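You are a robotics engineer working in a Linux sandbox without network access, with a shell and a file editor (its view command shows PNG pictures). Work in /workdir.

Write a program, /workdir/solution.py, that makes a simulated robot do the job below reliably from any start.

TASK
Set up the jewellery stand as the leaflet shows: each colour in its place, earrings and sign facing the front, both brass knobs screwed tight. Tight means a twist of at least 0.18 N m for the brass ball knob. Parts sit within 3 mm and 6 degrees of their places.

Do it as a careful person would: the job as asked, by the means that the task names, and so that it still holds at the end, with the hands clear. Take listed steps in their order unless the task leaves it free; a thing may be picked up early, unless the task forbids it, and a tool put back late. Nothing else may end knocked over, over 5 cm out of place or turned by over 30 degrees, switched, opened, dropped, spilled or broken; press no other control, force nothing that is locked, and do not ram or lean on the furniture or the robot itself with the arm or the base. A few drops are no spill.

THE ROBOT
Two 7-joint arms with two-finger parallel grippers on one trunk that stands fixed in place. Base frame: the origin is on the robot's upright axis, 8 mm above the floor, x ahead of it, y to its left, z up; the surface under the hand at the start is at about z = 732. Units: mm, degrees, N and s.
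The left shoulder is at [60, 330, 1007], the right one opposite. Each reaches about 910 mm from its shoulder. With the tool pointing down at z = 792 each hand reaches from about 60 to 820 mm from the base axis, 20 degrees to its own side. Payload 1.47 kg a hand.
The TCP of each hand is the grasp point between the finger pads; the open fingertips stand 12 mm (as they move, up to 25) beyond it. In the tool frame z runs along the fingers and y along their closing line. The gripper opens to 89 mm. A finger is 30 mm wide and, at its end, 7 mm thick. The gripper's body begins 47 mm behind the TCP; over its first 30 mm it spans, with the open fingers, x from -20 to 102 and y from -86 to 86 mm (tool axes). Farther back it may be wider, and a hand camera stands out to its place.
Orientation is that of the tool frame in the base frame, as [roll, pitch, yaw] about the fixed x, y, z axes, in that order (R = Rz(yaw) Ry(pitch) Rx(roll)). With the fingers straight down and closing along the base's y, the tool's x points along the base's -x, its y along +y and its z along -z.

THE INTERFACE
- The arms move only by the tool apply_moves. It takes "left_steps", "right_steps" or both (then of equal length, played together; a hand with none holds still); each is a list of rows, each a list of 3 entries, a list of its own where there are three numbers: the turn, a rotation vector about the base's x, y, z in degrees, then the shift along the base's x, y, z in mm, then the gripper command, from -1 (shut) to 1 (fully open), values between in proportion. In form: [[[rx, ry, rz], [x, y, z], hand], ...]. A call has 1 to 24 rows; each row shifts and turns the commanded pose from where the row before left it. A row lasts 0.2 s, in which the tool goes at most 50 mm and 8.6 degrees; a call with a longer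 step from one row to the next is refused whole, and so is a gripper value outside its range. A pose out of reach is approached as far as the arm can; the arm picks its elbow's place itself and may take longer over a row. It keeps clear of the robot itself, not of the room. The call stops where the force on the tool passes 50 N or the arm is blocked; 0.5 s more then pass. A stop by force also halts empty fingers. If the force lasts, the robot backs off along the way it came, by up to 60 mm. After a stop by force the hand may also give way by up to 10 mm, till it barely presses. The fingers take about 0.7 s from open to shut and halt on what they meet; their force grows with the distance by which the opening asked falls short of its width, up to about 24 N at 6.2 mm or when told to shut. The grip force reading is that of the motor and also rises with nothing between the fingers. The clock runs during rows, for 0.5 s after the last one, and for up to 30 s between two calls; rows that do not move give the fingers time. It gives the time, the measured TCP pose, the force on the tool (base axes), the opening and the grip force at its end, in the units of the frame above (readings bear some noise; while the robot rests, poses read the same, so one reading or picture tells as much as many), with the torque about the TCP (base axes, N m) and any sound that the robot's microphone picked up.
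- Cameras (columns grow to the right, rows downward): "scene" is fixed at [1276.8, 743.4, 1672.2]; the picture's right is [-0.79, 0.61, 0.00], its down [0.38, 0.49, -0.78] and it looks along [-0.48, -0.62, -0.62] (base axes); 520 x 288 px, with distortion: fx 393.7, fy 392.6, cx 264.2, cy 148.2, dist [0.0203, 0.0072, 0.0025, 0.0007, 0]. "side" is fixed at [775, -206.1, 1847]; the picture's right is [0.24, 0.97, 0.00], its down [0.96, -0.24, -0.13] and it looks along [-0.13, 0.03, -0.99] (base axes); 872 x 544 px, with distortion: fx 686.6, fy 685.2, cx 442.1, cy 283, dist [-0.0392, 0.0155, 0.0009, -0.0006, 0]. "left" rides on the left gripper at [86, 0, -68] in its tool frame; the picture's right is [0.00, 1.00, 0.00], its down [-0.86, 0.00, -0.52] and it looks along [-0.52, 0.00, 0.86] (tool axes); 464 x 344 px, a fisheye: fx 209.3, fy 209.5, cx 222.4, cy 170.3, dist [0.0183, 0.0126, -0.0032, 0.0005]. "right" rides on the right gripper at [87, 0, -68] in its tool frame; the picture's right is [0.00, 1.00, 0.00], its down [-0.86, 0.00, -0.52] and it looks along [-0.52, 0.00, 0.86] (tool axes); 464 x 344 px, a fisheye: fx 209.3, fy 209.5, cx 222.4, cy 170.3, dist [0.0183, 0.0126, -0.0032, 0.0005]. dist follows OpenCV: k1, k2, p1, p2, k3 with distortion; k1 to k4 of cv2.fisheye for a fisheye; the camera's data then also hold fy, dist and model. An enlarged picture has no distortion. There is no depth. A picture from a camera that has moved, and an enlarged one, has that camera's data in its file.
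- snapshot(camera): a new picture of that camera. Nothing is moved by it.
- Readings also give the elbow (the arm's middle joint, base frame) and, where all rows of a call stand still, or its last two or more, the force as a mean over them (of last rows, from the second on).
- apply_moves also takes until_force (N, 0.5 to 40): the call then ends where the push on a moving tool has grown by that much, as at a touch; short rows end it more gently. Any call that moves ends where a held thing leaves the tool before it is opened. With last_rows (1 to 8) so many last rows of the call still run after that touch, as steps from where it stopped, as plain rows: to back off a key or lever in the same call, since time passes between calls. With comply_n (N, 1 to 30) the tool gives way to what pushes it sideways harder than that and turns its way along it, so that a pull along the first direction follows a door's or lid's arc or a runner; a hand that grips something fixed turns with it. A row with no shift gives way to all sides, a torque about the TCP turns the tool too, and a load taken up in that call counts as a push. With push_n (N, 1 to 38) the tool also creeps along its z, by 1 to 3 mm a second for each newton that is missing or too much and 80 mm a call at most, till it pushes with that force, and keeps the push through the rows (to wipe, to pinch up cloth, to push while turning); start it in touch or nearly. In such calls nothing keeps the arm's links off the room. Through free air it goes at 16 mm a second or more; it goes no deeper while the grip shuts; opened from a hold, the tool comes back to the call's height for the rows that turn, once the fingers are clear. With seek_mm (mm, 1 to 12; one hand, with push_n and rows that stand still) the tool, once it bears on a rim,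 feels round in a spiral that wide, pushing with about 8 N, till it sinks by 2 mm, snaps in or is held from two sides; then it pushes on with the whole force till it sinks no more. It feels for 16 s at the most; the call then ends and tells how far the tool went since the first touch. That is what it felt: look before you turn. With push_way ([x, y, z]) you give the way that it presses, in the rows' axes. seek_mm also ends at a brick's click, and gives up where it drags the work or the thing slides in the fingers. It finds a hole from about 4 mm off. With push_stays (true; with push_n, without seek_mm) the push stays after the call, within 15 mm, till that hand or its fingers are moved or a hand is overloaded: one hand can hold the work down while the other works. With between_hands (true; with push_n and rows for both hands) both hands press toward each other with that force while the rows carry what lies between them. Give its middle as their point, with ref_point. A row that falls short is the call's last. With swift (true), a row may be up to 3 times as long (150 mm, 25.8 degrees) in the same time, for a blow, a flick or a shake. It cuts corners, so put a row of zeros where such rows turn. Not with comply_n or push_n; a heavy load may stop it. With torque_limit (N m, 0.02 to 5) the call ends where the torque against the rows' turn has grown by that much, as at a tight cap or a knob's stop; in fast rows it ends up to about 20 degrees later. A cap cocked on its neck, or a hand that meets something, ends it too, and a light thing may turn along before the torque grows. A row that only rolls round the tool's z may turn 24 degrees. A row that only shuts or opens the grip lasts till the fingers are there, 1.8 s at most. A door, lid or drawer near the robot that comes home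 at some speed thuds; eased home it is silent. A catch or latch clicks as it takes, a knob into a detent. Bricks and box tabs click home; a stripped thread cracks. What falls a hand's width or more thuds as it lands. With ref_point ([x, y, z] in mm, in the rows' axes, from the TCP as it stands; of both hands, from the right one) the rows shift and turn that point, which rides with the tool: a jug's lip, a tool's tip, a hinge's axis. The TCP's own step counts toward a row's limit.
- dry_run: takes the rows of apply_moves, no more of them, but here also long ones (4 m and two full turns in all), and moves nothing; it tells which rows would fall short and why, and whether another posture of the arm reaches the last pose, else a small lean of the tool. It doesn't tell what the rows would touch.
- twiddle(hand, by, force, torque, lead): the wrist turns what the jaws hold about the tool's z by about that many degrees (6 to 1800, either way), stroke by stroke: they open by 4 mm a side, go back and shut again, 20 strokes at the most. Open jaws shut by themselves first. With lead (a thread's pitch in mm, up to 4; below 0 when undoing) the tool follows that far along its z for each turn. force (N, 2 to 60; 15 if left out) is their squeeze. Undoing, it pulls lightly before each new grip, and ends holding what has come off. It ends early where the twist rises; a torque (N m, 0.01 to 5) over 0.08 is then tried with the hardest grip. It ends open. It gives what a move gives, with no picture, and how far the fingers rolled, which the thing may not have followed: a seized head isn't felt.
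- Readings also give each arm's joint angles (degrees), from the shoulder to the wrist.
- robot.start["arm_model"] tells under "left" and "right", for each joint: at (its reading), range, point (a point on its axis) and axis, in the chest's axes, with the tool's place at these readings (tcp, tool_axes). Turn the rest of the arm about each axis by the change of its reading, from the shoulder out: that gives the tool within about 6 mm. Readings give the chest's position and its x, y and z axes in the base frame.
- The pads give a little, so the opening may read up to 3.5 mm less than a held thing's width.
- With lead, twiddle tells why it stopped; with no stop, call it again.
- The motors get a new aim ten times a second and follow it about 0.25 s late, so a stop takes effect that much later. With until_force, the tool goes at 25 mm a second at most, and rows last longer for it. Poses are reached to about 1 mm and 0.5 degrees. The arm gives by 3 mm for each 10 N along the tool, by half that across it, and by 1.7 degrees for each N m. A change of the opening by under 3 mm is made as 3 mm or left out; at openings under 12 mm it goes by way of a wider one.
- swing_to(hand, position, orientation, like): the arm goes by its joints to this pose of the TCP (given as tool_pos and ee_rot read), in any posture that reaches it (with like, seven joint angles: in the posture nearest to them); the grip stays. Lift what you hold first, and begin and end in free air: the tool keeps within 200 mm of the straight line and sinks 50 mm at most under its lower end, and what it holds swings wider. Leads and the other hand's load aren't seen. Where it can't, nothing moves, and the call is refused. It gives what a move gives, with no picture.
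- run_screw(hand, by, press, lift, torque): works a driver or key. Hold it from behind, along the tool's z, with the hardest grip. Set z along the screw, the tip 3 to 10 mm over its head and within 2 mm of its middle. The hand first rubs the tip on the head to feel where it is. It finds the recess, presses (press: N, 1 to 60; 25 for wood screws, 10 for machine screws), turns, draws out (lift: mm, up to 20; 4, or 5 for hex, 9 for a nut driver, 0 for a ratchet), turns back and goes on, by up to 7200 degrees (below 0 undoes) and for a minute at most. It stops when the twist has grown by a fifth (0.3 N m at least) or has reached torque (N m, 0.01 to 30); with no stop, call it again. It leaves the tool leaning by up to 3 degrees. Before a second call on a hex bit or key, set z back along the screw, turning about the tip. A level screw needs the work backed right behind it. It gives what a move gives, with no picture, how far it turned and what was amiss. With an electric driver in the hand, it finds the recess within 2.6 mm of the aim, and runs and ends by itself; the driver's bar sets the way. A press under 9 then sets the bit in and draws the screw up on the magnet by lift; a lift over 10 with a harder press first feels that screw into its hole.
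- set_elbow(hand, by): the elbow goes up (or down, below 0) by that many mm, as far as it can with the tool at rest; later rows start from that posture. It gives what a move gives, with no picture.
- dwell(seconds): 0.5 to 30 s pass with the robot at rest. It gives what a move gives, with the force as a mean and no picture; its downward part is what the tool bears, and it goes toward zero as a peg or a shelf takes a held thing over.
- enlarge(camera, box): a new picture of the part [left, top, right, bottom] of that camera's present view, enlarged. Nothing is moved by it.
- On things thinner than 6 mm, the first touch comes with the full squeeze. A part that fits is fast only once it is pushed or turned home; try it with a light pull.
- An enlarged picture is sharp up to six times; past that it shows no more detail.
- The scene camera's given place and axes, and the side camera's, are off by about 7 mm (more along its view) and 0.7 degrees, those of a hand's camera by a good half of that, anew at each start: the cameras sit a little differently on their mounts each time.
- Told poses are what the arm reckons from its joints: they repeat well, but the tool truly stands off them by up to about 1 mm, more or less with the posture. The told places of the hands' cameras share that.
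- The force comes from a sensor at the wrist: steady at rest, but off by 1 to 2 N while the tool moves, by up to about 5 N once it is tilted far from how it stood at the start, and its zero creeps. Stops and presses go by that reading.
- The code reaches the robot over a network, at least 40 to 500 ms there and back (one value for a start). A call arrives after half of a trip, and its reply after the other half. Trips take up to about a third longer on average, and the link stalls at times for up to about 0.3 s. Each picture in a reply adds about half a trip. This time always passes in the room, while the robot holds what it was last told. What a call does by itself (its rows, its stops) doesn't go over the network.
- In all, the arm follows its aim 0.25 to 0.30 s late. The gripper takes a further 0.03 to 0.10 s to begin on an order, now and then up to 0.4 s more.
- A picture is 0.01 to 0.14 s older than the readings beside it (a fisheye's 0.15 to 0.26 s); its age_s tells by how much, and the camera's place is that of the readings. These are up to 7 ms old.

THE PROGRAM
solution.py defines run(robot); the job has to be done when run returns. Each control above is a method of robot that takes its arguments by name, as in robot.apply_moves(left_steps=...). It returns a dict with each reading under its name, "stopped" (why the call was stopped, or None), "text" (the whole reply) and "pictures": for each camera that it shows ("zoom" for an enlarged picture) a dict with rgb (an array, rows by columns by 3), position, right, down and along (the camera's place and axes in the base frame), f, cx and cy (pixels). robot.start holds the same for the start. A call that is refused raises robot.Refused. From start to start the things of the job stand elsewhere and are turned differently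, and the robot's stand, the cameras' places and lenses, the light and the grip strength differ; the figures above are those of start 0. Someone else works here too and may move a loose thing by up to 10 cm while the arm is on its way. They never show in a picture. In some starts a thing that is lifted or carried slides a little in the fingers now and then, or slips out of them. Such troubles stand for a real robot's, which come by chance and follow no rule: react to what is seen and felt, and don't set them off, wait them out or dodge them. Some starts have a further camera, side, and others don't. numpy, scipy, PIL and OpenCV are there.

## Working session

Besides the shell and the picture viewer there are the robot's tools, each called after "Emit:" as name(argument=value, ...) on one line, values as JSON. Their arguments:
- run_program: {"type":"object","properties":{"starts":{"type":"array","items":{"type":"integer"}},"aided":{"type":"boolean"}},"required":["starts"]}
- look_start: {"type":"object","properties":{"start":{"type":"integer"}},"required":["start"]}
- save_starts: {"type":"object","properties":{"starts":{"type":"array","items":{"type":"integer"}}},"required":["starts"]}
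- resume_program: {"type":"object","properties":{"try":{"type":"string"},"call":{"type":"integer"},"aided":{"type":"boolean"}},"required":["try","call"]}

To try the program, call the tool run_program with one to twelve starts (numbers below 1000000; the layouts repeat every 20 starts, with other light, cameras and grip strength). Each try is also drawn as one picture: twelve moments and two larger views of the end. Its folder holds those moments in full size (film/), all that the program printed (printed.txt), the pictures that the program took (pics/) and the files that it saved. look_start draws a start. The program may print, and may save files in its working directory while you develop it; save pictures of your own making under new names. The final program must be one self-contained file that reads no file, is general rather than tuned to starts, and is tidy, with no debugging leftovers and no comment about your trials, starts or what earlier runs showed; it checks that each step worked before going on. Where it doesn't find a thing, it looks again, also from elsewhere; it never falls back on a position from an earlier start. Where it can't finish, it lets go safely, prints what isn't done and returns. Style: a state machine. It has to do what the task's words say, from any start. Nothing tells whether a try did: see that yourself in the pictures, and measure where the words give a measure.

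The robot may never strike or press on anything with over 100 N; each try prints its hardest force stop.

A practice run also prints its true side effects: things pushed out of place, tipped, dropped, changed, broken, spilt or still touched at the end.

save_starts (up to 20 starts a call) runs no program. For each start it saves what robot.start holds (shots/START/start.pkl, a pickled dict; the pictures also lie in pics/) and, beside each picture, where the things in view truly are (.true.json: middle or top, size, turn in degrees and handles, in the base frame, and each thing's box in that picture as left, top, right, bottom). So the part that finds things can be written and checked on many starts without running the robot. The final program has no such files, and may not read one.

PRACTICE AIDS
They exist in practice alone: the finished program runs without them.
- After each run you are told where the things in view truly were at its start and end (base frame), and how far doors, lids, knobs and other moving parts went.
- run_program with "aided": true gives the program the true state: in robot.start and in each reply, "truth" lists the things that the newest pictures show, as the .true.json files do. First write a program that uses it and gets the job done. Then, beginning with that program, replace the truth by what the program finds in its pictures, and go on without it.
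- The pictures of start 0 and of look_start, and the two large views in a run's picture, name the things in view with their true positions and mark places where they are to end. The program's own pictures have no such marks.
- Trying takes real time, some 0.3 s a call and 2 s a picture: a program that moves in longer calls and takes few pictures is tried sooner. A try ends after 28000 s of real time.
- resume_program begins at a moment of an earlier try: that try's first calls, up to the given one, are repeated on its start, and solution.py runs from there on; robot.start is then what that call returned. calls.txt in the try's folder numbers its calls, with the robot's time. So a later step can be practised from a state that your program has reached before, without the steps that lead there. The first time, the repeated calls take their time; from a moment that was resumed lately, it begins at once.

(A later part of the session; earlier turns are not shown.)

```bash
cd /workdir && cat src/10_geometry.py src/20_kit.py
```

```text
import copy
import functools
import itertools
from dataclasses import dataclass, field

import cv2
import numpy as np
from scipy.spatial import ConvexHull
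from scipy.spatial.transform import Rotation

# ---------------------------------------------------------------------------
# Geometry. Poses are 4 x 4 matrices; lengths are in mm, angles in degrees.
# ---------------------------------------------------------------------------

X, Y, Z = np.eye(3)


def unit(v):
    v = np.asarray(v, float)
    return v / np.maximum(np.linalg.norm(v, axis=-1, keepdims=True), 1e-12)


def norm(v):
    return np.linalg.norm(v, axis=-1)


def shift(x=0.0, y=0.0, z=0.0):
    pose = np.eye(4)
    pose[:3, 3] = x, y, z
    return pose


def turn(vector, about=None):
    """A turn by a rotation vector, about the origin or about a point."""
    pose = np.eye(4)
    pose[:3, :3] = cv2.Rodrigues(np.radians(np.asarray(vector, float)))[0]
    if about is not None:
        pose[:3, 3] = about - pose[:3, :3] @ about
    return pose


def inverse(pose):
    result = np.eye(4)
    result[:3, :3] = pose[:3, :3].T
    result[:3, 3] = -pose[:3, 3] @ pose[:3, :3]
    return result


def apply(pose, points):
    return np.asarray(points, float) @ pose[:3, :3].T + pose[:3, 3]


def turn_between(start, end):
    """The rotation vector, in base axes, that leads from one pose to another."""
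    return Rotation.from_matrix(end[:3, :3] @ start[:3, :3].T).as_rotvec(degrees=True)


def angle(a, b):
    return float(np.degrees(np.arccos(np.clip(unit(a) @ unit(b), -1, 1))))


def swing(a, b):
    """The shortest rotation vector that takes direction a to direction b."""
    axis = np.cross(a, b)
    if norm(axis) < 1e-9:
        axis = np.cross(a, X if abs(a[0]) < 0.9 else Y)
    return unit(axis) * angle(a, b)


def heading(v):
    return float(np.degrees(np.arctan2(v[1], v[0])))


def blend(start, end, share):
    pose = turn(turn_between(start, end) * share) @ start
    pose[:3, 3] = start[:3, 3] + share * (end[:3, 3] - start[:3, 3])
    return pose


def circle(radius, z, count):
    phase = (np.arange(count) + 0.5) * 2 * np.pi / count
    return np.c_[radius * np.cos(phase), radius * np.sin(phase), np.full(count, float(z))]


class Shape:
    """A solid made of convex pieces, with the edges that a camera can see on it.

    Its trim is a set of surface points that differ from its main colour and so tell its sides apart.
    """

    def __init__(self, spacing=1.5):
        self.spacing = spacing
        self.corners, self.planes, self.rounds = [], [], []
        self.points = self.tangents = self.trim = np.zeros((0, 3))
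        self.middle, self.radius = np.zeros(3), 0.0

    def piece(self, corners):
        corners = np.asarray(corners, float)
        self.corners.append(corners)
        self.planes.append(np.unique(np.round(ConvexHull(corners).equations, 5), axis=0))
        self.cloud = np.vstack(self.corners)
        self.all_planes = np.vstack(self.planes)
        self.first_plane = np.cumsum([0] + [len(p) for p in self.planes[:-1]])
        self.middle = (self.cloud.min(0) + self.cloud.max(0)) / 2
        self.half_size = self.cloud.max(0) - self.middle
        self.radius = norm(self.cloud - self.middle).max()
        return self

    def mark(self, points, tangents):
        self.points = np.vstack([self.points, points])
        self.tangents = np.vstack([self.tangents, np.broadcast_to(unit(tangents), np.shape(points))])
        return self

    def trimmed(self, xs, ys, zs):
        self.trim = np.array(list(itertools.product(xs, ys, zs)), float)
        return self

    def line(self, a, b, spacing=None):
        a, b = np.asarray(a, float), np.asarray(b, float)
        count = max(1, round(norm(b - a) / (spacing or self.spacing)))
        return self.mark(a + np.outer((np.arange(count) + 1) / (count + 1), b - a), b - a)

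    def loop(self, corners, spacing=None):
        for a, b in zip(corners, np.roll(corners, 1, axis=0)):
            self.line(a, b, spacing)
        return self

    def oblong(self, x, y, z, size_x, size_y, spacing=None):
        signs = np.array([[-1, -1, 0], [1, -1, 0], [1, 1, 0], [-1, 1, 0]])
        return self.loop(signs * [size_x / 2, size_y / 2, 0] + [x, y, z], spacing)

    def rim(self, radius, z, x=0.0, y=0.0):
        points = circle(radius, 0, max(12, round(2 * np.pi * radius / self.spacing)))
        return self.mark(points + [x, y, z], np.cross(Z, points))

    def box(self, xs, ys, zs, edges=True, spacing=None, pose=np.eye(4)):
        corners = apply(pose, list(itertools.product(xs, ys, zs)))
        for i, bit in itertools.product(range(8), (1, 2, 4)):
            if edges and not i & bit:
                self.line(corners[i], corners[i | bit], spacing)
        return self.piece(corners)

    def lathe(self, *profile, rims=(0, -1)):
        """A convex body of revolution about z, from (radius, z) pairs."""
        self.rounds += list(zip(profile, profile[1:]))
        for index in rims:
            self.rim(*profile[index])
        return self.piece(np.vstack([circle(r, z, 20) for r, z in profile]))

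    def edges(self, eye):
        """Points and tangents of the creases, and of the outlines seen from the eye."""
        points, tangents = [self.points], [self.tangents]
        for (r0, z0), (r1, z1) in self.rounds:
            cosine = (r0 + (r1 - r0) * (eye[2] - z0) / (z1 - z0)) / max(norm(eye[:2]), 1e-6)
            if abs(cosine) >= 0.97:
                continue
            count = max(1, round(np.hypot(r1 - r0, z1 - z0) / self.spacing))
            for side in (-1, 1):
                phase = np.arctan2(eye[1], eye[0]) + side * np.arccos(cosine)
                out = np.array([np.cos(phase), np.sin(phase), 0])
                along = (r1 - r0) * out + (z1 - z0) * Z
                points.append(r0 * out + z0 * Z + np.outer((np.arange(count) + 0.5) / count, along))
                tangents.append(np.tile(unit(along), (count, 1)))
        return np.vstack(points), np.vstack(tangents)

    def skin(self):
        """Points along the edges of all pieces, for measuring gaps."""
        points = [self.cloud]
        for corners in self.corners:
            hull = ConvexHull(corners)
            for face, side in zip(*np.nonzero(hull.neighbors > np.arange(len(hull.neighbors))[:, None])):
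                if hull.equations[face, :3] @ hull.equations[hull.neighbors[face, side], :3] < 0.999:
                    a, b = corners[np.delete(hull.simplices[face], side)]
                    points.append(np.linspace(a, b, int(norm(b - a) / 4) + 2)[1:-1])
        return np.vstack(points)

    def distance(self, points):
        """A lower bound of each point's distance from the solid, negative inside it."""
        heights = points @ self.all_planes[:, :3].T + self.all_planes[:, 3]
        return np.maximum.reduceat(heights, self.first_plane, axis=1).min(1)

    def hides(self, points, eye, grown=0.0):
        """Which of the points the solid hides from the eye."""
        if not len(points):
            return np.zeros(0, bool)
        normals, offsets = self.all_planes[:, :3], self.all_planes[:, 3] - grown
        here = points @ normals.T + offsets
        fall = here - (normals @ eye + offsets)
        fall[np.abs(fall) < 1e-9] = 1e-9
        crossing = here / fall
        enters = np.maximum.reduceat(np.where(fall > 0, crossing, 0), self.first_plane, axis=1)
        leaves = np.minimum.reduceat(np.where(fall < 0, crossing, 1), self.first_plane, axis=1)
        return (np.maximum(enters, 0) < np.minimum(leaves, 1)).any(1)


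def gap_between(first, second, most):
    """The gap between two (shape, pose) pairs, measured up to most mm."""
    if norm(apply(first[1], first[0].middle) - apply(second[1], second[0].middle)) \
            > first[0].radius + second[0].radius + most:
        return most
    for (shape, pose), (other, other_pose) in ((first, second), (second, first)):
        points = apply(inverse(other_pose) @ pose, shape.skin)
        points = points[(np.abs(points - other.middle) < other.half_size + most).all(1)]
        if len(points):
            most = min(most, other.distance(points).min())
    return most
# ---------------------------------------------------------------------------
# The kit. In each thing's own frame x is its front and z = 0 its underside.
# ---------------------------------------------------------------------------

OPEN = 88.9
NOMINAL_TABLE = 738.0
PLINTH_TOP, TRAY_TOP = 24.0, 16.0
POST_FLOOR, SLOT_FLOOR, POCKET_FLOOR, TRAY_FLOOR = 9.0, 12.0, 19.0, 4.6
POST_SHOULDER, POST_HEIGHT, BRIDGE_THICKNESS, PEG, COLLAR_TOP = 87.0, 107.0, 12.0, 9.0, 20.0
POST_X, POST_YS = -66.0, (-122.0, 122.0)
CONE_YS = (-62.0, 0.0, 62.0)
SLOT_X, SLOT_YS = -4.0, (-75.0, 0.0, 75.0)
FRONT_X, POCKET_YS, SIGN_Y = 60.0, (-110.0, -40.0, 30.0), 106.0
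TRAY_POST_YS, TRAY_CONE_YS = (-116.0, -56.0), (5.0, 60.0, 115.0)

# The leaflet's colours, from left to right as seen from the front.
LEAFLET_COLOURS = {
    "ring": ("gold", "red", "teal"),
    "card": ("pink", "blue", "yellow"),
    "pad": ("green", "purple", "orange"),
}

# Hue, its tolerance, and the range of saturation, in light that makes the trays neutral.
COLOURS = {
    "gold": (44, 14, 0.22, 1.1), "walnut": (23, 10, 0.22, 0.62), "orange": (25, 10, 0.55, 1.1),
    "yellow": (48, 12, 0.4, 1.1), "green": (132, 16, 0.3, 1.1), "teal": (176, 18, 0.1, 1.1),
    "blue": (213, 16, 0.16, 1.1), "purple": (274, 20, 0.22, 1.1), "pink": (355, 20, 0.11, 0.5),
    "red": (359, 10, 0.33, 1.1), "grey": (0, 999, -1, 0.1), "black": (0, 999, -1, 0.3),
    "cream": (0, 999, -1, 0.16),
}


def finger_tip(opening):
    """How far the fingertips stand beyond the TCP; their links swing out as they close."""
    return np.sqrt(55.0 ** 2 - (opening / 2 - 9.0) ** 2) - 29.9


@functools.lru_cache(maxsize=None)
def hand_shape(opening, whole=True):
    """The gripper in the tool frame: the whole of it, or only what its own camera sees."""
    shape, tip, half = Shape(), finger_tip(opening), opening / 2
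    knuckle = np.interp(opening, [0, 45, OPEN], [53, 73, 87])
    profile = [(15.7, -40), (15.7, -3), (14.8, -0.9), (12.7, 0)]
    for side in (-1, 1):
        shape.piece([[sign * x, side * (half + y), tip + z] for x, z in profile for sign in (-1, 1) for y in (0, 7)])
        shape.box((-7.5, 7.5), (side * (half + 6), side * (half + 14)), (tip - 40, tip - 6), edges=False)
        shape.box((-15, 15), (side * (half + 2), side * (half + 19)), (tip - 56, tip - 38), edges=False)
        shape.box((-10, 10), (side * (half + 10), side * (half + 35)), (tip - 75, tip - 50), edges=False)
        shape.box((-7, 7), (side * 30, side * knuckle), (-90, tip - 60), edges=False)
    shape.box((-24, 24), (-53, 53), (-85, -47), edges=False).box((-37, 37), (-51, 51), (-150, -85), edges=False)
    if whole:
        shape.box((-58, -30), (-20, 20), (-122, -76), edges=False).box((37, 75), (-6, 6), (-125, -88), edges=False)
        shape.box((74, 110), (-14, 14), (-96, -60), edges=False)
    return shape


def finger_shape(opening):
    """The fingers with the edges that they show to the hand camera."""
    shape, tip, half = Shape(1.0), finger_tip(opening), opening / 2 + 0.1
    for side in (-1, 1):
        shape.box((-14, 14), (side * (half + 1), side * (half + 6)), (tip - 30, tip - 2), edges=False)
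        shape.line([-15.1, side * half, tip - 32], [-15.1, side * half, tip - 4.5])
        shape.line([-12, side * half, tip - 0.8], [12, side * half, tip - 0.8])
        shape.line([15.6, side * (half + 7), tip - 18], [15.6, side * (half + 7), tip - 4.5])
        shape.line([14.7, side * (half + 2.5), tip - 0.9], [14.7, side * (half + 6.5), tip - 0.9], 0.4)
        shape.line([7.5, side * (half + 14), tip - 28], [7.5, side * (half + 14), tip - 12])
    return shape


def plinth_shape():
    shape = Shape(2.5).box((-95, 95), (-150, 150), (0, PLINTH_TOP), edges=False)
    shape.oblong(0, 0, PLINTH_TOP, 190, 300, 5.0).oblong(FRONT_X, SIGN_Y, PLINTH_TOP, 6.1, 61.1)
    for x, ys, size in ((POST_X, POST_YS, (16.5, 16.5)), (SLOT_X, SLOT_YS, (5.5, 53)), (FRONT_X, POCKET_YS, (43, 43))):
        for y in ys:
            shape.oblong(x, y, PLINTH_TOP, *size)
    return shape


def leaflet_shape():
    """The leaning sheet, with its origin in the middle of its lower edge, and the prop behind it."""
    rounding = 2 * unit([way for way in itertools.product((-1, 0, 1), repeat=3) if any(way)])
    sheet = np.vstack([rounding + [-2, y, z] for y in (-208, 208) for z in (2, 298)])
    shape = Shape(8.0).piece(apply(turn(-30 * Y), sheet))
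    shape.loop(apply(turn(-30 * Y), [[0, -210, 3], [0, 210, 3], [0, 210, 300], [0, -210, 300]]))
    return shape.piece([[x, y, z] for x, z in ((-6, 0), (-200, 0), (-200, 5), (-135, 215)) for y in (-205, 205)])


def bridge_shape():
    shape = Shape(1.2).box((-21, 21), (-140, 140), (0, BRIDGE_THICKNESS), spacing=3.0)
    for radius, ys in ((3.85, POST_YS), (4.2, CONE_YS)):
        for y in ys:
            shape.rim(radius, BRIDGE_THICKNESS, y=y)
    return shape


def knob_shape():
    latitudes = np.radians(np.arange(-50, 81, 13))
    ball = zip(8.2 * np.cos(latitudes), 22.5 + 8.2 * np.sin(latitudes))
    return Shape(1.5).lathe((12, 0), (12, 12.7)).lathe((7.6, 12.7), (7.6, 19), rims=()).lathe(*ball, rims=())


def ring_shape():
    shape, outer, inner = Shape(1.5), circle(11.5, 0, 16), circle(9.3, 0, 16)
    for i in range(16):
        wall = np.array([outer[i - 1], outer[i], inner[i - 1], inner[i]])
        shape.piece(np.vstack([wall, wall + 8 * Z]))
    shape.rounds.append(((11.5, 0.5), (11.5, 7.5)))
    return shape.rim(11.5, 0.4).rim(11.5, 7.6).rim(9.1, 0.2).rim(9.1, 7.8)


def card_shape():
    shape = Shape(2.0).box((-1.2, 1.2), (-25, 25), (0, 64))
    for y in (-11, 11):
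        shape.box((1.2, 7.8), (y - 2.2, y + 2.2), (28.8, 33.2), edges=False)
        shape.loop(circle(3.3, 4.5, 12)[:, ::-1] + [0, y, 31])
        shape.box((1.2, 4.5), (y - 2, y + 2), (34.5, 47.5), edges=False)
    return shape.trimmed([4.5], (-12, -10, 10, 12), (28.7, 33.3))


def pad_shape():
    shape = Shape(2.5).box((-19.8, 19.8), (-19.8, 19.8), (0, 15.9)).lathe((10, 15.9), (9, 22), rims=())
    return shape.trimmed((-3, 0, 3), (-3, 0, 3), [22.1])


def sign_shape():
    shape = Shape(2.0).box((-1.5, 1.5), (-29, 29), (0, 52))
    shape.loop([[1.5, -26, 17], [1.5, 26, 17], [1.5, 26, 49], [1.5, -26, 49]])
    return shape.trimmed([1.5], (-22, 0, 22), (20, 32, 46))


def frame_tray_shape():
    shape = Shape(2.5).box((-100, 100), (-150, 150), (0, TRAY_TOP), spacing=6.0)
    for y in TRAY_CONE_YS:
        shape.rim(4.6, TRAY_TOP, POST_X, y)
    for y in TRAY_POST_YS:
        shape.oblong(POST_X, y, TRAY_TOP, 16.5, 16.5)
    return shape


SHAPES = {
    "plinth": plinth_shape(),
    "leaflet": leaflet_shape(),
    "frame tray": frame_tray_shape(),
    "jewellery tray": Shape(6.0).box((-110, 110), (-135, 135), (0, TRAY_TOP)),
    "post": Shape(1.2).box((-7, 7), (-7, 7), (0, POST_SHOULDER), spacing=2.5).lathe((3, POST_SHOULDER), (3, 106.4)),
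    "bridge": bridge_shape(),
    "knob": knob_shape(),
    "cone": Shape(1.5).lathe((12.5, PEG), (12.5, COLLAR_TOP)).lathe((8.25, COLLAR_TOP), (3, 53))
                      .lathe((3.8, 0.5), (3.8, PEG)),
    "ring": ring_shape(),
    "card": card_shape(),
    "pad": pad_shape(),
    "sign": sign_shape(),
}
BOARDS = ("plinth", "frame tray", "jewellery tray")

# The turn about its own z after which a part looks the same; 0 for round parts.
SYMMETRY = {"post": 90, "bridge": 180, "knob": 0, "cone": 0, "ring": 0, "card": 360, "pad": 90, "sign": 360}

# The ways in which a loose part rests: its tilt about its own y, and the turn after which that looks the same.
RESTS = {
    "post": ((0, 90), (90, 360)),
    "bridge": ((0, 180), (90, 180)),
    "knob": ((0, 0), (90, 360), (112, 360)),
    "cone": ((0, 0), (106, 360)),
    "ring": ((0, 0), (90, 180)),
    "card": ((-90, 360), (101, 360), (78, 360)),
    "pad": ((0, 90), (90, 360), (180, 90)),
    "sign": ((-90, 360), (90, 360)),
}

# Where the plinth and the trays hold parts: the board, and the place in its frame.
BRIDGE_TOP = POST_FLOOR + POST_SHOULDER + BRIDGE_THICKNESS
PLACES = {
    "post": [(POST_X, y, POST_FLOOR) for y in POST_YS],
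    "bridge": [(POST_X, 0, POST_FLOOR + POST_SHOULDER)],
    "knob": [(POST_X, y, BRIDGE_TOP) for y in POST_YS],
    "cone": [(POST_X, y, BRIDGE_TOP - PEG) for y in CONE_YS],
    "ring": [(POST_X, y, BRIDGE_TOP - PEG + COLLAR_TOP) for y in CONE_YS],
    "card": [(SLOT_X, y, SLOT_FLOOR) for y in SLOT_YS],
    "pad": [(FRONT_X, y, POCKET_FLOOR) for y in POCKET_YS],
    "sign": [(FRONT_X, SIGN_Y, SLOT_FLOOR)],
}
TRAY_SEATS = {
    "post": [(POST_X, y, TRAY_FLOOR) for y in TRAY_POST_YS],
    "bridge": [(62, 0, 24)],
    "cone": [(POST_X, y, TRAY_TOP - PEG) for y in TRAY_CONE_YS + TRAY_POST_YS],
    "card": [(-74, y, TRAY_FLOOR) for y in (-88, 0, 88)],
    "sign": [(-13, 87, TRAY_FLOOR)],
}


def tray_of(kind):
    return "frame tray" if kind in ("post", "bridge", "knob", "cone") else "jewellery tray"
```

```bash
cd /workdir && cat src/30_pictures.py
```

```text
# ---------------------------------------------------------------------------
# Pictures, and fitting shapes to their edges
# ---------------------------------------------------------------------------


def told_pose(shot):
    pose = shift(*shot["position"])
    pose[:3, :3] = Rotation.from_matrix(np.c_[shot["right"], shot["down"], shot["along"]]).as_matrix()
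    return pose


class Camera:
    """A hand camera: its lens, its place on the tool as told and as measured, and its colour cast."""

    def __init__(self, shot, tool):
        self.told = inverse(tool) @ told_pose(shot)
        self.mount = self.told.copy()
        self.gains = np.ones(3, np.float32)
        self.wide = Picture(shot, self)


class Picture:
    """A picture of a hand camera. Blockers are the (shape, pose) pairs of the hand itself."""

    def __init__(self, shot, camera, opening=OPEN):
        self.camera, self.opening, self.aim = camera, opening, np.eye(4)
        self.tool = told_pose(shot) @ inverse(camera.told)
        self.blockers = [(hand_shape(round(opening), False), self.tool)]
        self.develop(shot)

    def develop(self, shot):
        self.shot, self.tints = shot, {}
        self.rgb = cv2.GaussianBlur(np.asarray(shot["rgb"], np.float32), (0, 0), 0.7)
        self.size = np.array(self.rgb.shape[1::-1])
        self.slopes = [cv2.Sobel(self.rgb, -1, dx, 1 - dx, scale=1 / 8) for dx in (1, 0)]
        lit = (self.rgb.min(2) > 8) & (self.rgb.max(2) < 250)
        self.grain = max(0.3, float(np.median(norm(self.slopes[0])[lit])) if lit.any() else 0)

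    @property
    def pose(self):
        return self.tool @ self.camera.mount @ self.aim

    @property
    def eye(self):
        return self.pose[:3, 3]

    def lens(self, points):
        """Pixels of points given in the camera's frame."""
        shot = self.shot
        if shot.get("model") == "fisheye":
            off_axis = np.maximum(norm(points[..., :2]), 1e-9)
            theta = np.arctan2(off_axis, points[..., 2])
            scale = theta * np.polyval([*shot["dist"][::-1], 1], np.minimum(theta, 1.6) ** 2) / off_axis
        else:
            scale = 1 / np.maximum(points[..., 2], 1.0)
        return points[..., :2] * scale[..., None] * [shot["f"], shot.get("fy", shot["f"])] + [shot["cx"], shot["cy"]]

    def project(self, points):
        return self.lens(apply(inverse(self.pose), points))

    def covers(self, pixels, border=3):
        inside = ((pixels >= border) & (pixels <= self.size - 1 - border)).all(-1)
        if self.shot.get("model") == "fisheye":
            inside &= norm(pixels - [self.shot["cx"], self.shot["cy"]]) < 1.08 * self.shot["f"]
        return inside

    def ray(self, pixel):
        shot = self.shot
        flat = (np.asarray(pixel, float) - [shot["cx"], shot["cy"]]) / [shot["f"], shot.get("fy", shot["f"])]
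        if shot.get("model") == "fisheye":
            theta = np.linspace(0, 1.5, 200)
            bent = theta * np.polyval([*shot["dist"][::-1], 1], theta ** 2)
            flat = unit(flat) * np.tan(np.interp(norm(flat), bent, theta))[..., None]
        return unit(np.insert(flat, 2, 1, axis=-1)) @ self.pose[:3, :3].T

    def at_height(self, ray, z):
        return self.eye + ray * (z - self.eye[2]) / min(ray[2], -0.05)

    def scale(self, point):
        """Pixels for each mm at a point."""
        across = unit(np.cross(point - self.eye, self.pose[:3, 1]))
        return max(0.05, float(norm(self.project(point + across) - self.project(point))))

    def free(self, points, blockers):
        """Which of the points are in the picture and hidden by nothing."""
        seen = self.covers(self.project(points))
        if not seen.any():
            return seen
        eye, middle = self.eye, points.mean(0)
        spread, line = norm(points - middle).max(), unit(middle - eye)
        for grown, group in ((1.0, self.blockers), (-0.5, blockers)):
            for shape, pose in group:
                if norm(np.cross(apply(pose, shape.middle) - eye, line)) < 1.3 * spread + shape.radius:
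                    back = inverse(pose)
                    seen[seen] = ~shape.hides(apply(back, points[seen]), apply(back, eye), grown)
        return seen

    def outline(self, shape, pose, blockers):
        """The visible edge points of a shape: in its own frame, as pixels, and their normals."""
        to_camera = inverse(self.pose) @ pose
        eye = inverse(to_camera)[:3, 3]
        points, tangents = shape.edges(eye)
        seen = ~shape.hides(points, eye, -0.12) & (np.abs((unit(points - eye) * tangents).sum(1)) < 0.97)
        points, tangents = points[seen], tangents[seen]
        if blockers is None:
            seen = self.covers(self.lens(apply(to_camera, points)))
        else:
            seen = self.free(apply(pose, points), blockers)
        points, tangents = points[seen], tangents[seen]
        pixels = self.lens(apply(to_camera, points))
        along = unit(self.lens(apply(to_camera, points + 0.1 * tangents)) - pixels)
        return points, pixels, along[:, ::-1] * [1, -1]

    def silhouette(self, shape, pose, border):
        """A mask of the pixels that a shape covers, and the pixel at the mask's upper left corner."""
        pieces = [self.project(apply(pose, corners)) for corners in shape.corners]
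        corner = np.floor(np.clip(np.vstack(pieces).min(0), -self.size, self.size)).astype(int) - border
        size = np.clip(np.vstack(pieces).max(0), corner, 2 * self.size).astype(int) + border + 2 - corner
        mask = np.zeros(size[::-1], np.uint8)
        for pixels in pieces:
            cv2.fillConvexPoly(mask, cv2.convexHull(np.int32(8 * np.clip(pixels - corner, -1e4, 1e4))), 1, shift=3)
        return mask, corner

    def tint(self, colour):
        """How well each pixel matches a colour (0 to 1)."""
        if colour not in self.tints:
            hue, saturation, value = cv2.split(cv2.cvtColor(self.rgb * self.camera.gains, cv2.COLOR_RGB2HSV))
            saturation = saturation * np.clip((254 - self.rgb.min(2)) / 20, 0, 1)
            wanted, tolerance, least, most = COLOURS[colour]
            match = np.clip(2.5 - 2 * np.abs((hue - wanted + 180) % 360 - 180) / tolerance, 0, 1)
            match *= np.clip(0.5 + np.minimum(saturation - least, most - saturation) / 0.07, 0, 1)
            if colour == "black":
                match *= np.clip(2.5 - 4 * value / np.median(value), 0, 1)
            self.tints[colour] = match.astype(np.float32)
        return self.tints[colour]

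    def from_above(self, middle, half, cell):
        """The picture redrawn on the level plane round a point, with pixels of cell mm."""
        result, count = copy.copy(self), int(half / cell)
        looking_down = shift(*self.eye) @ turn(180 * X)
        result.aim = inverse(self.pose) @ looking_down
        x, y, height = apply(inverse(looking_down), middle) / cell
        rows, columns = cell * np.mgrid[-count:count + 1, -count:count + 1]
        points = middle + np.dstack([columns, -rows, 0 * rows])
        smooth = cv2.GaussianBlur(np.float32(self.shot["rgb"]), (0, 0), max(0.1, 0.35 * cell * self.scale(middle)))
        result.develop({"rgb": sample(smooth, self.project(points)), "f": height, "cx": count - x, "cy": count - y})
        coarse = points[::4, ::4]
        seen = np.float32(self.free(coarse.reshape(-1, 3), [])).reshape(coarse.shape[:2])
        return result, cv2.erode(cv2.resize(seen, tuple(result.size)), np.ones((5, 5)))

    def edges_near(self, pixels, normals, reach):
        """Offsets along the normals at which the picture has edges, and how clear each is (0 to 1)."""
        steps = np.arange(-np.ceil(reach) - 1, np.ceil(reach) + 2)
        spots = pixels[:, None] + steps[None, :, None] * normals[:, None]
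        slope_u, slope_v, colour = (sample(image, spots) for image in (*self.slopes, self.rgb))
        nu, nv = normals[:, 0, None, None], normals[:, 1, None, None]
        across, along = norm(slope_u * nu + slope_v * nv), norm(slope_v * nu - slope_u * nv)
        before, here, after = across[:, :-2], across[:, 1:-1], across[:, 2:]
        peak = (here >= before) & (here > after) & (here > 2.5 * self.grain) & (here > 1.7 * along[:, 1:-1])
        offsets = steps[1:-1] + np.clip(0.5 * (before - after) / np.minimum(before + after - 2 * here, -1e-6), -1, 1)
        faint = 2.5 * self.grain + 0.012 * norm(colour[:, 1:-1])
        return offsets, peak * here / (here + faint)


def sample(image, pixels):
    return cv2.remap(image, np.clip(pixels, -1e4, 1e4).astype(np.float32), None, cv2.INTER_LINEAR,
                     borderMode=cv2.BORDER_REPLICATE)


def adjust(sights, spreads, reach):
    """Find the parameters that lay shapes on the edges in pictures.

    Each sight is (picture, shape, pose as a function of the parameters, blockers). The parameters
    start at zero and are believed to lie within their spreads; edges are sought within reach mm.
    """
    spreads = np.asarray(spreads, float)
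    values = np.zeros(len(spreads))
    nudges = 0.01 * np.eye(len(spreads))
    for width in [w for w in (16, 10, 6, 4, 2.5, 1.6, 1.0, 0.6) if w <= reach] + [0.4]:
        matches = []
        for picture, shape, pose_of, blockers in sights:
            pose = pose_of(values)
            points, pixels, normals = picture.outline(shape, pose, blockers)
            if len(points):
                span = max(1.5, width * picture.scale(apply(pose, points.mean(0))))
                offsets, clear = picture.edges_near(pixels, normals, min(span, 60))
                matches.append((picture, pose_of, points, pixels, normals, span, offsets, clear))
        for narrowing in (0.6, 0.45, 0.35):
            matrix, vector = np.diag(spreads ** -2), -values * spreads ** -2
            for picture, pose_of, points, pixels, normals, span, offsets, clear in matches:
                to_camera = inverse(picture.pose)
                poses = np.array([to_camera @ pose_of(v) for v in (values, *(values + nudges))])
                seen = picture.lens(points @ poses[:, :3, :3].transpose(0, 2, 1) + poses[:, None, :3, 3])
                moved = ((seen - pixels) * normals).sum(2)
                gaps = offsets - moved[0][:, None]
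                trust = clear * np.exp(-0.5 * (gaps / (narrowing * span)) ** 2)
                best = np.arange(len(points)), trust.argmax(1)
                slopes = (moved[1:] - moved[0]) / 0.01
                weighted = slopes * trust[best] / max(1.0, 0.5 * span) ** 2
                matrix += weighted @ slopes.T
                vector += weighted @ gaps[best]
            values += np.linalg.solve(matrix, vector)
    return values


def edge_support(picture, shape, pose, blockers, slack=0.3):
    """How well the picture's edges bear out a pose (0 to 1), and on how many points that rests."""
    points, pixels, normals = picture.outline(shape, pose, blockers)
    if not len(points):
        return 0.0, 0
    span = max(0.8, slack * picture.scale(apply(pose, points.mean(0))))
    offsets, clear = picture.edges_near(pixels, normals, 2.5 * span)
    return float((np.minimum(1.4 * clear, 1) * np.exp(-0.5 * (offsets / span) ** 2)).max(1).mean()), len(points)


def fit(pictures, shape, pose, blockers, reach=4.0, rise=3.0, tilt=0.01, spin=10.0):
    """Refine a pose. Rise, tilt and spin tell how far its height and its angles may be off."""
    middle = apply(pose, shape.middle)

    def pose_of(values):
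        return shift(*values[:3]) @ turn(values[3:], middle) @ pose

    sights = [(picture, shape, pose_of, blockers) for picture in pictures]
    return pose_of(adjust(sights, [2 * reach, 2 * reach, rise, tilt, tilt, spin], reach))


def likeness(picture, shape, colour, pose, blockers):
    """How well a picture shows a thing at a pose (0 to 1), and how much the picture can tell about it."""
    support, count = edge_support(picture, shape, pose, blockers, 0.4)
    mask, corner = picture.silhouette(shape, pose, 1)
    pixels = np.argwhere(mask)[::max(1, int(mask.sum()) // 150), ::-1] + corner
    if count < 8 or not len(pixels):
        return 0.0, 0.0
    back, middle = inverse(pose), apply(pose, shape.middle)
    depths = norm(middle - picture.eye) + np.linspace(-1, 1, 15) * shape.radius
    along = picture.eye + picture.ray(pixels)[:, None] * depths[:, None]
    inside = np.maximum(shape.distance(apply(back, along).reshape(-1, 3)), 0).reshape(len(pixels), -1)
    seen = picture.free(along[np.arange(len(pixels)), inside.argmin(1)] + 1.5 * Z, blockers)
    if not seen.any():
        return 0.0, 0.0
    where = tuple(pixels[seen, ::-1].T)
    glare = picture.rgb[where].min(1) > 225
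    score = support * min(1.0, 0.2 + 1.5 * np.maximum(picture.tint(colour)[where], 0.4 * glare).mean())
    trim = apply(pose, shape.trim[~shape.hides(shape.trim, apply(back, picture.eye), -0.12)])
    body = cv2.convexHull(np.float32(picture.project(apply(pose, shape.corners[0]))))
    trim = [pixel for pixel in picture.project(trim[picture.free(trim, blockers)])
            if cv2.pointPolygonTest(body, tuple(pixel), True) > 2]
    if trim:
        score *= 1.12 - 0.24 * sample(picture.tint(colour), np.array([trim])).mean()
    return score, seen.mean() * min(3.0, picture.scale(middle))


class Finder:
    """Slides the outlines of shapes over a picture that has been redrawn from above."""

    BINS = 12

    def __init__(self, picture, middle, half, cell, blockers=()):
        self.view, seen = picture.from_above(middle, half, cell)
        self.cell, self.pad = cell, int(self.view.size[0])
        self.seen = np.pad(seen, self.pad)
        for shape, pose in blockers:
            mask, (left, top) = self.view.silhouette(shape, pose, 0)
            window = self.seen[top + self.pad:, left + self.pad:][:len(mask), :mask.shape[1]]
            window *= 1 - mask[:len(window), :window.shape[1]]
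        (slope_u, slope_v), layers = self.view.slopes, []
        faint = 2.5 * self.view.grain + 0.02 * norm(self.view.rgb)
        for phase in np.arange(self.BINS) * np.pi / self.BINS:
            cosine, sine = np.float32([np.cos(phase), np.sin(phase)])
            across, along = norm(slope_u * cosine + slope_v * sine), norm(slope_v * cosine - slope_u * sine)
            clear = cv2.GaussianBlur((across > 2.8 * along) * across ** 2 / (across ** 2 + faint ** 2), (0, 0), 0.6)
            layers.append(np.pad(clear, self.pad) * self.seen)
        self.edges = np.float32(layers)
        self.edges -= cv2.blur(self.edges.mean(0), (15, 15))
        self.tints = {}

    def tint(self, colour):
        if colour not in self.tints:
            self.tints[colour] = np.pad(self.view.tint(colour), self.pad) * self.seen
        return self.tints[colour]

    def spots(self, colour, apart, most):
        """The pixels round which there is most of a colour together with edges."""
        weight = cv2.GaussianBlur(self.tint(colour) * self.edges.max(0), (0, 0), 0.4 * apart / self.cell)
        weight, found = weight[self.pad:-self.pad, self.pad:-self.pad].copy(), []
        while len(found) < most and weight.max() > 0.02:
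            found.append(np.unravel_index(weight.argmax(), weight.shape)[::-1])
            cv2.circle(weight, found[-1], int(apart / self.cell), 0, -1)
        return found

    def slide(self, shape, colour, pose, reach, blockers=None):
        """The best match within reach mm of a pose, and the line of sight on which the shape's middle then lies."""
        _, pixels, normals = self.view.outline(shape, pose, blockers)
        span, rim = int(reach / self.cell), max(2, int(4 / self.cell))
        mask, corner = self.view.silhouette(shape, pose, rim)
        left, top = corner + self.pad - span
        patch = self.tint(colour)[max(top, 0):top + len(mask) + 2 * span, max(left, 0):left + mask.shape[1] + 2 * span]
        if len(pixels) < 8 or patch.shape != (len(mask) + 2 * span, mask.shape[1] + 2 * span):
            return 0.0, -Z
        bins = np.round(np.arctan2(normals[:, 1], normals[:, 0]) * self.BINS / np.pi).astype(int) % self.BINS
        scores = np.zeros((2 * span + 1,) * 2, np.float32)
        for layer, (u, v) in zip(bins, np.round(pixels).astype(int) + self.pad):
            scores += self.edges[layer, v - span:v + span + 1, u - span:u + span + 1]
        around = cv2.dilate(mask, np.ones((2 * rim + 1,) * 2)) - mask
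        kernel = np.float32(mask / max(1, mask.sum()) - 0.5 * around / max(1, around.sum()))
        scores = scores / len(pixels) + 0.5 * cv2.matchTemplate(patch, kernel, cv2.TM_CCORR)
        moved = np.array(np.unravel_index(scores.argmax(), scores.shape)[::-1]) - span
        return float(scores.max()), self.view.ray(self.view.project(apply(pose, shape.middle)) + moved)
```

```bash
cd /workdir && cat src/35_scene.py src/40_arm.py
```

```text
# ---------------------------------------------------------------------------
# The scene: where things are, and how they are found in pictures
# ---------------------------------------------------------------------------

SURE, LIKELY, FAINT = 0.6, 0.45, 0.3


@dataclass(eq=False)
class Thing:
    kind: str
    colour: str
    pose: np.ndarray = None

    @property
    def shape(self):
        return SHAPES[self.kind]

    @property
    def middle(self):
        return apply(self.pose, self.shape.middle)

    def __str__(self):
        return f"{self.colour} {self.kind}"


def centred(shape, orientation, point):
    """The pose with that orientation that has the shape's middle at the point."""
    return shift(*(point - apply(orientation, shape.middle))) @ orientation


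@functools.lru_cache(maxsize=None)
def attitudes(kind, leaning):
    """The orientations in which to look for a part: those in which it rests, or all that there are."""
    def round_trip(period, step):
        return np.linspace(0, period, max(1, round(period / step)), endpoint=False)

    if leaning:
        return [turn(yaw * Z) @ turn(tilt * Y) @ turn(spin * Z) for tilt in range(10, 180, 20)
                for yaw in round_trip(360, 20 / np.sin(np.radians(tilt))) for spin in round_trip(SYMMETRY[kind], 22)]
    step = np.clip(np.degrees(4 / SHAPES[kind].radius), 4, 20)
    return [turn(yaw * Z) @ turn(tilt * Y) for tilt, period in RESTS[kind] for yaw in round_trip(period, step)]


class Scene:
    def __init__(self):
        self.table = NOMINAL_TABLE
        self.fixed = {kind: Thing(kind, "grey" if "tray" in kind else "cream") for kind in (*BOARDS, "leaflet")}
        self.plinth, self.leaflet = self.fixed["plinth"], self.fixed["leaflet"]
        self.boards = [self.fixed[kind] for kind in BOARDS]
        kinds = {"post": ["gold"] * 2, "bridge": ["walnut"], "knob": ["gold"] * 2, "cone": ["grey"] * 3,
                 **LEAFLET_COLOURS, "sign": ["black"]}
        self.parts = [Thing(kind, colour) for kind, colours in kinds.items() for colour in colours]

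    def known(self, *but):
        return [t for t in (*self.fixed.values(), *self.parts) if t.pose is not None and t not in but]

    def solids(self, *but):
        return [(thing.shape, thing.pose) for thing in self.known(*but)]

    @property
    def row(self):
        """The plinth's frame, turned round if need be so that its x points away from the robot."""
        return self.plinth.pose @ turn(180 * Z * (self.plinth.pose[0, 0] < 0))

    def places(self, kind):
        """The poses in which the stand holds parts of a kind."""
        return [self.plinth.pose @ shift(*place) for place in PLACES[kind]]

    def tray_seats(self, kind):
        """The poses in which their tray holds parts of a kind."""
        return [self.fixed[tray_of(kind)].pose @ shift(*place) for place in TRAY_SEATS.get(kind, ())]

    def ground(self, points):
        """The height of the table, tray or plinth under each point."""
        heights = np.full(len(points), self.table)
        for board in self.known(self.leaflet, *self.parts):
            size = board.shape.corners[0].max(0)
            over = (np.abs(apply(inverse(board.pose), points)[:, :2]) < size[:2]).all(1)
            heights[over] = self.table + size[2]
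        return heights

    def gap_below(self, shape, pose):
        points = apply(pose, np.vstack([shape.cloud, shape.points]))
        return float((points[:, 2] - self.ground(points)).min())

    def landings(self, shape, orientation, picture, ray):
        """The poses along a line of sight in which a shape touches the table, a tray or the plinth."""
        lowest = self.table - apply(centred(shape, orientation, np.zeros(3)), shape.cloud)[:, 2].min()
        poses = [centred(shape, orientation, picture.at_height(ray, lowest + level))
                 for level in np.arange(0, PLINTH_TOP + 1, 2)]
        return [pose for pose in poses if abs(self.gap_below(shape, pose)) < 1.5] or poses[:1]

    def tidied(self, thing, pose):
        """The plainest of the poses that look the same: a round part has its y level, and square to a board."""
        if thing.kind in ("ring", "bridge") and pose[2, 2] < 0:
            pose = pose @ turn(180 * Y, thing.shape.middle)
        if SYMMETRY[thing.kind]:
            return pose
        board = min(self.boards, key=lambda b: b.shape.distance(apply(inverse(b.pose), pose[None, :3, 3]))[0])
        level = np.cross(Z, pose[:3, 2]) if angle(pose[:3, 2], Z) > 8 else board.pose[:3, 1]
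        return pose @ turn((heading(level @ pose[:3, :3]) - 90) * Z)

    def rate(self, thing, pose, pictures):
        """How well the pictures bear out that a thing has this pose (0 to 1)."""
        solids = self.solids(thing)
        scores, weights = np.transpose([likeness(p, thing.shape, thing.colour, pose, solids) for p in pictures])
        return float(scores @ weights / max(weights.sum(), 0.5))

    def overlaps(self, thing, pose):
        points = apply(pose, thing.shape.middle + 0.8 * (thing.shape.points - thing.shape.middle))
        return any((shape.distance(apply(inverse(place), points)) < 0).mean() > 0.3
                   for shape, place in self.solids(thing, *self.boards))

    def find_fixed(self, thing, pictures, middle, reach, yaws):
        """Look for the plinth, a tray or the leaflet. Returns how well the best pose is borne out, and that pose."""
        shape, guesses = thing.shape, []
        middle = np.array([*middle[:2], self.table + shape.middle[2]])
        for picture in pictures:
            finder = Finder(picture, middle, reach + shape.radius, 4.0)
            slid = [(*finder.slide(shape, thing.colour, centred(shape, turn(yaw * Z), middle), reach), yaw)
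                    for yaw in yaws]
            guesses += [centred(shape, turn(yaw * Z), picture.at_height(ray, middle[2]))
                        for _, ray, yaw in sorted(slid, key=lambda entry: -entry[0])[:2]]
        solids, rise = self.solids(thing), 20 if thing is self.plinth else 2
        poses = [fit(pictures, shape, guess, solids, 16, rise) for guess in guesses]
        if thing is self.plinth:
            poses += [pose @ turn(180 * Z) for pose in poses]

        def support(pose):
            scores, counts = np.transpose([edge_support(p, shape, fit([p], shape, pose, solids, 4, 10, 1), solids)
                                           for p in pictures])
            return float(scores @ counts / max(counts.sum(), 120))

        return max(((support(pose), pose) for pose in poses), key=lambda entry: entry[0])

    def find_leaflet(self, pictures):
        """Look for the leaflet, which stands between the robot and the plinth."""
        shape = self.leaflet.shape

        def support(pose, slack):
            scores, counts = np.transpose([edge_support(picture, shape, pose, [], slack) for picture in pictures])
            return float(scores @ counts / max(counts.sum(), 60))

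        guesses = [self.row @ shift(x, y) @ turn(yaw * Z) for x in range(-230, -110, 20)
                   for y in range(-120, 121, 30) for yaw in (-8, 0, 8)]
        guesses.sort(key=lambda pose: -support(pose, 8))
        poses = [fit(pictures, shape, guess, [], 16, 0.1) for guess in guesses[:8]]
        return max(((support(pose, 2), pose) for pose in poses), key=lambda entry: entry[0])

    def guesses(self, thing, picture, middle, reach, orientations, spots):
        """Scores and rough poses of a loose part that a picture may show within reach mm of a point."""
        shape, found = thing.shape, []
        middle, near = np.array([*middle[:2], self.table + TRAY_TOP]), max(18.0, 0.8 * shape.radius)
        finder = Finder(picture, middle, reach + shape.radius, max(1.0, shape.radius / 60),
                        self.solids(thing, *self.boards))
        for pixel in finder.spots(thing.colour, near, spots):
            point = picture.at_height(finder.view.ray(pixel), middle[2] + 5)
            slid = [(*finder.slide(shape, thing.colour, centred(shape, o, point), near), o) for o in orientations]
            slid.sort(key=lambda entry: -entry[0])
            least = 0.8 * slid[0][0]
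            for _ in range(3):
                found += slid[:1]
                slid = [entry for entry in slid if entry[0] > least and angle(entry[2][:3, 2], found[-1][2][:3, 2]) > 35]
        found.sort(key=lambda entry: -entry[0])
        distinct = [(score, ray, o) for rank, (score, ray, o) in enumerate(found)
                    if not any(angle(ray, other) < 0.7 and angle(o[:3, 2], p[:3, 2]) < 10 for _, other, p in found[:rank])]
        return [(score, pose) for score, ray, orientation in distinct[:8]
                for pose in self.landings(shape, orientation, picture, ray)]

    def best_of(self, thing, poses, pictures):
        rated = [(self.rate(thing, pose, pictures), pose) for pose in poses if not self.overlaps(thing, pose)]
        return max(rated, key=lambda entry: entry[0], default=(0.0, None))

    def find_seated(self, thing, pictures, middle, reach):
        """Look for a part in the seats near a point. Returns the best rating and its pose."""
        seats = [seat for seat in self.tray_seats(thing.kind) + self.places(thing.kind)
                 if norm((seat[:3, 3] - middle)[:2]) < reach and not self.overlaps(thing, seat)]
        return self.best_of(thing, [fit(pictures, thing.shape, seat, self.solids(thing), near, 0.5, 1.0, 3.0)
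                                    for seat in seats for near in (2.5, 6)], pictures)

    def turned_round(self, thing, pictures):
        """Whether the pictures show a card or the sign facing the other way than its pose says."""
        rating = self.rate(thing, thing.pose, pictures)
        return SYMMETRY[thing.kind] == 360 and self.rate(thing, thing.pose @ turn(180 * Z), pictures) > 1.12 * rating

    def find_loose(self, thing, pictures, middle, reach, leaning=False):
        """Look for a part that rests, or leans on something, near a point. Returns the best rating and its pose."""
        spots = 3 if leaning else 30 if thing.colour in ("grey", "black") else 8
        guesses = [guess for picture in pictures
                   for guess in self.guesses(thing, picture, middle, reach, attitudes(thing.kind, leaning), spots)]
        guesses.sort(key=lambda entry: -entry[0])
        rise, tilt = (3.0, 12.0) if leaning else (0.7, 1.0)
        return self.best_of(thing, [fit(pictures, thing.shape, pose, self.solids(thing), 4 if leaning else 2.5, rise, tilt)
                                    for _, pose in guesses[:12]], pictures)

    def find(self, thing, pictures, middle, reach):
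        """Look for a part within reach mm of a point, in the likelier poses first. Returns a rating and the pose."""
        best = self.find_seated(thing, pictures, middle, reach)
        for leaning, enough in ((False, LIKELY), (True, SURE)):
            if best[0] > enough:
                break
            score, pose = self.find_loose(thing, pictures, middle, reach, leaning)
            if score > best[0] + 0.04 * leaning:
                best = score, pose
        return best

    def room(self, shape, pose, *but, most=12.0):
        """The gap between a shape and the table and the things on it, measured up to most mm."""
        gap = min(most, apply(pose, shape.cloud)[:, 2].min() - self.table)
        for thing in self.known(*but):
            doubt = 4.0 * (thing is self.leaflet)
            if gap > -1:
                gap = gap_between((shape, pose), (thing.shape, thing.pose), gap + doubt) - doubt
        return gap

    def room_for_balls(self, middles, radii, *but):
        """The same for each of several sets of balls."""
        points = middles.reshape(-1, 3)
        gaps = [points[:, 2] - self.table] + [
            thing.shape.distance(apply(inverse(thing.pose), points)) if thing.shape.radius > 50
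            else norm(points - thing.middle) - thing.shape.radius for thing in self.known(*but)]
        return (np.min(gaps, axis=0).reshape(middles.shape[:2]) - radii).min(1)

    def calibrate(self, cameras, views, finger_views):
        """Measure how the cameras sit on the hands, together with the places of the plinth and the trays."""
        def nudge(values):
            return shift(*values[:3]) @ turn(values[3:6])

        def as_seen(picture, pose_of):
            first, eye = 6 * cameras.index(picture.camera), picture.pose
            return lambda values: eye @ inverse(nudge(values[first:])) @ inverse(eye) @ pose_of(values)

        def board_pose(index, values):
            x, y, yaw = values[13 + 3 * index:][:3]
            return shift(x, y, values[12]) @ self.boards[index].pose @ turn(yaw * Z)

        for reach in (6, 1.6):
            sights = [(view, board.shape, as_seen(view, functools.partial(board_pose, index)), self.solids(board))
                      for view in views for index, board in enumerate(self.boards)]
            sights += [(view, finger_shape(view.opening), as_seen(view, lambda _, tool=view.tool: tool), None)
                       for view in finger_views]
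            result = adjust(sights, [4, 4, 4, 0.6, 0.6, 0.6] * 2 + [10] + [10, 10, 2] * 3, reach)
            for index, camera in enumerate(cameras):
                camera.mount = camera.mount @ nudge(result[6 * index:])
            for index, board in enumerate(self.boards):
                board.pose = board_pose(index, result)
            self.table += result[12]

    def balance_colours(self, picture):
        """Take the camera's colour cast from the nearer tray, which is plain grey."""
        tray = min(self.boards[1:], key=lambda board: norm(board.middle - picture.eye))
        points = apply(tray.pose, list(itertools.product(range(-90, 91, 10), range(-120, 121, 10), [TRAY_TOP])))
        grey = np.maximum(np.median(sample(picture.rgb, picture.project(points)[None])[0], axis=0), 1)
        picture.camera.gains = np.float32(grey[1] / grey)
# ---------------------------------------------------------------------------
# The arms: where they reach, and how much room they need
# ---------------------------------------------------------------------------

EASY_POSTURE = np.array([0.0, 30, 0, 100, 0, 60, 0])
LONGEST_STRETCH = 641.0


class Arm:
    """The kinematics of an arm. Its methods take and give whole stacks of postures and poses."""

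    def __init__(self, start, side):
        model, chest = start["arm_model"][side], shift(*start["chest position"])
        chest[:3, :3] = np.transpose(start["chest axes"])
        self.at, self.range = np.array(model["at"]), np.array(model["range"])
        self.points, self.axes = apply(chest, model["point"]), unit(model["axis"] @ chest[:3, :3].T)
        self.tool = shift(*apply(chest, model["tcp"]))
        self.tool[:3, :3] = Rotation.from_matrix(chest[:3, :3] @ np.transpose(model["tool_axes"])).as_matrix()
        self.shoulder = self.points[1]
        self.crosses = [np.cross(np.eye(3), axis) for axis in self.axes]

    def forward(self, joints):
        """The tool's poses, and a point and the direction of each joint's axis."""
        angles = np.radians(joints - self.at)[..., None, None]
        rotation, offset, points, axes = np.tile(np.eye(3), (len(joints), 1, 1)), 0, [], []
        for i, cross in enumerate(self.crosses):
            points.append(rotation @ self.points[i] + offset)
            axes.append(rotation @ self.axes[i])
            step = np.sin(angles[:, i]) * cross + (1 - np.cos(angles[:, i])) * (cross @ cross)
            rotation = rotation + rotation @ step
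            offset = points[-1] - rotation @ self.points[i]
        tools = np.tile(np.eye(4), (len(joints), 1, 1))
        tools[:, :3, :3], tools[:, :3, 3] = rotation, offset
        return tools @ self.tool, np.stack(points, 1), np.stack(axes, 1)

    def approach(self, joints, tools, rounds, moving=np.ones(7)):
        """The postures that come nearest to the poses by the least motion, and by how far they miss them."""
        for _ in range(rounds + 1):
            reached, points, axes = self.forward(joints)
            turns = Rotation.from_matrix(tools[:, :3, :3] @ reached[:, :3, :3].transpose(0, 2, 1)).as_rotvec()
            errors = np.c_[(tools - reached)[:, :3, 3] / 1000, turns]
            slopes = np.dstack([np.cross(axes, reached[:, None, :3, 3] - points) / 1000, axes]) * moving[:, None]
            pull = np.linalg.solve(slopes.transpose(0, 2, 1) @ slopes + 2e-5 * np.eye(6), errors[..., None])
            steps = np.degrees(slopes @ pull)[..., 0]
            steps *= np.minimum(1, 25 / np.maximum(np.abs(steps).max(1, keepdims=True), 1e-9))
            joints = np.clip(joints + steps, self.range[:, 0] + 6, self.range[:, 1] - 6)
            joints[:, 3] = np.minimum(joints[:, 3], 152)
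        return joints, norm(errors * [1000, 1000, 1000, 200, 200, 200])

    def postures(self, tools):
        """Postures with the elbow up for these poses, and the strain of each: infinite if it is out of reach."""
        tools = np.reshape(tools, (-1, 4, 4))
        joints = np.tile(EASY_POSTURE, (len(tools), 1))
        out = tools[:, :3, 3] - 247 * tools[:, :3, 2] - self.shoulder
        joints[:, 0] = np.degrees(np.arctan2(out[:, 1], out[:, 0])) * np.sign(self.axes[0, 2])
        easy, _, axes = self.forward(joints)
        relative = easy[:, :3, :3].transpose(0, 2, 1) @ tools[:, :3, :3]
        roll = np.arctan2(relative[:, 1, 0] - relative[:, 0, 1], relative[:, 0, 0] + relative[:, 1, 1])
        joints[:, 6] = np.degrees(roll) * np.sign((axes[:, 6] * easy[:, :3, 2]).sum(1))
        joints, missed = self.approach(joints, tools, 9, np.arange(7) != 2)
        stretch = norm(self.forward(joints)[1][:, 4] - self.shoulder)
        strain = (np.maximum(stretch - 600, 0) / 30) ** 2 + (joints[:, 6] / 130) ** 2 + (joints[:, 4] / 70) ** 4
        within = (missed < 0.5) & (stretch < LONGEST_STRETCH) & (np.abs(joints[:, [4, 6]]) < [100, 160]).all(1)
        return joints, np.where(within, strain, np.inf)

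    def follow(self, joints, path):
        """The postures that the arm takes along a path of poses, or None if it cannot keep to it."""
        postures = [np.array([joints], float)]
        for tool in path:
            posture, missed = self.approach(postures[-1], tool[None], 2)
            if missed[0] > 1.5:
                return None
            postures.append(posture)
        return np.vstack(postures[1:])

    def balls(self, joints):
        """The middles of balls that cover the arm down to the gripper, for each posture, and their radii."""
        tools, points, axes = self.forward(np.reshape(joints, (-1, 7)))
        shoulder, upper, elbow, wrist = points[:, 1:5].transpose(1, 0, 2)
        back = unit(axes[:, 4] * ((elbow - wrist) * axes[:, 4]).sum(1, keepdims=True))
        elbow_out, wrist_out = (axes[:, i] * np.sign(self.shoulder[1]) for i in (3, 5))
        sag = 4 * unit(elbow - wrist - 342 * back)
        flange, crown = (tools[:, :3, 3] - behind * tools[:, :3, 2] for behind in (170, 290))
        links = [(shoulder, upper, 48, 12), (elbow - 30 * elbow_out, elbow + 80 * elbow_out, 46, 6),
                 (elbow + 55 * elbow_out, wrist + 200 * back + sag, 42, 9),
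                 (elbow + 80 * elbow_out, wrist + 260 * back + 75 * elbow_out, 44, 5),
                 (wrist + 260 * back + sag, wrist + 130 * back + sag, 44, 7), (wrist + 110 * back + sag, wrist, 42, 6),
                 (wrist + 130 * back + 25 * wrist_out, wrist + 30 * back + 70 * wrist_out, 40, 6),
                 (wrist - 20 * wrist_out, wrist + 72 * wrist_out, 41, 5), (crown, flange, 46, 6),
                 (wrist, flange, 44, 5)]
        middles = np.concatenate([np.linspace(a, b, count, axis=1) for a, b, _, count in links], axis=1)
        return middles, np.concatenate([np.full(count, radius) for *_, radius, count in links])
```

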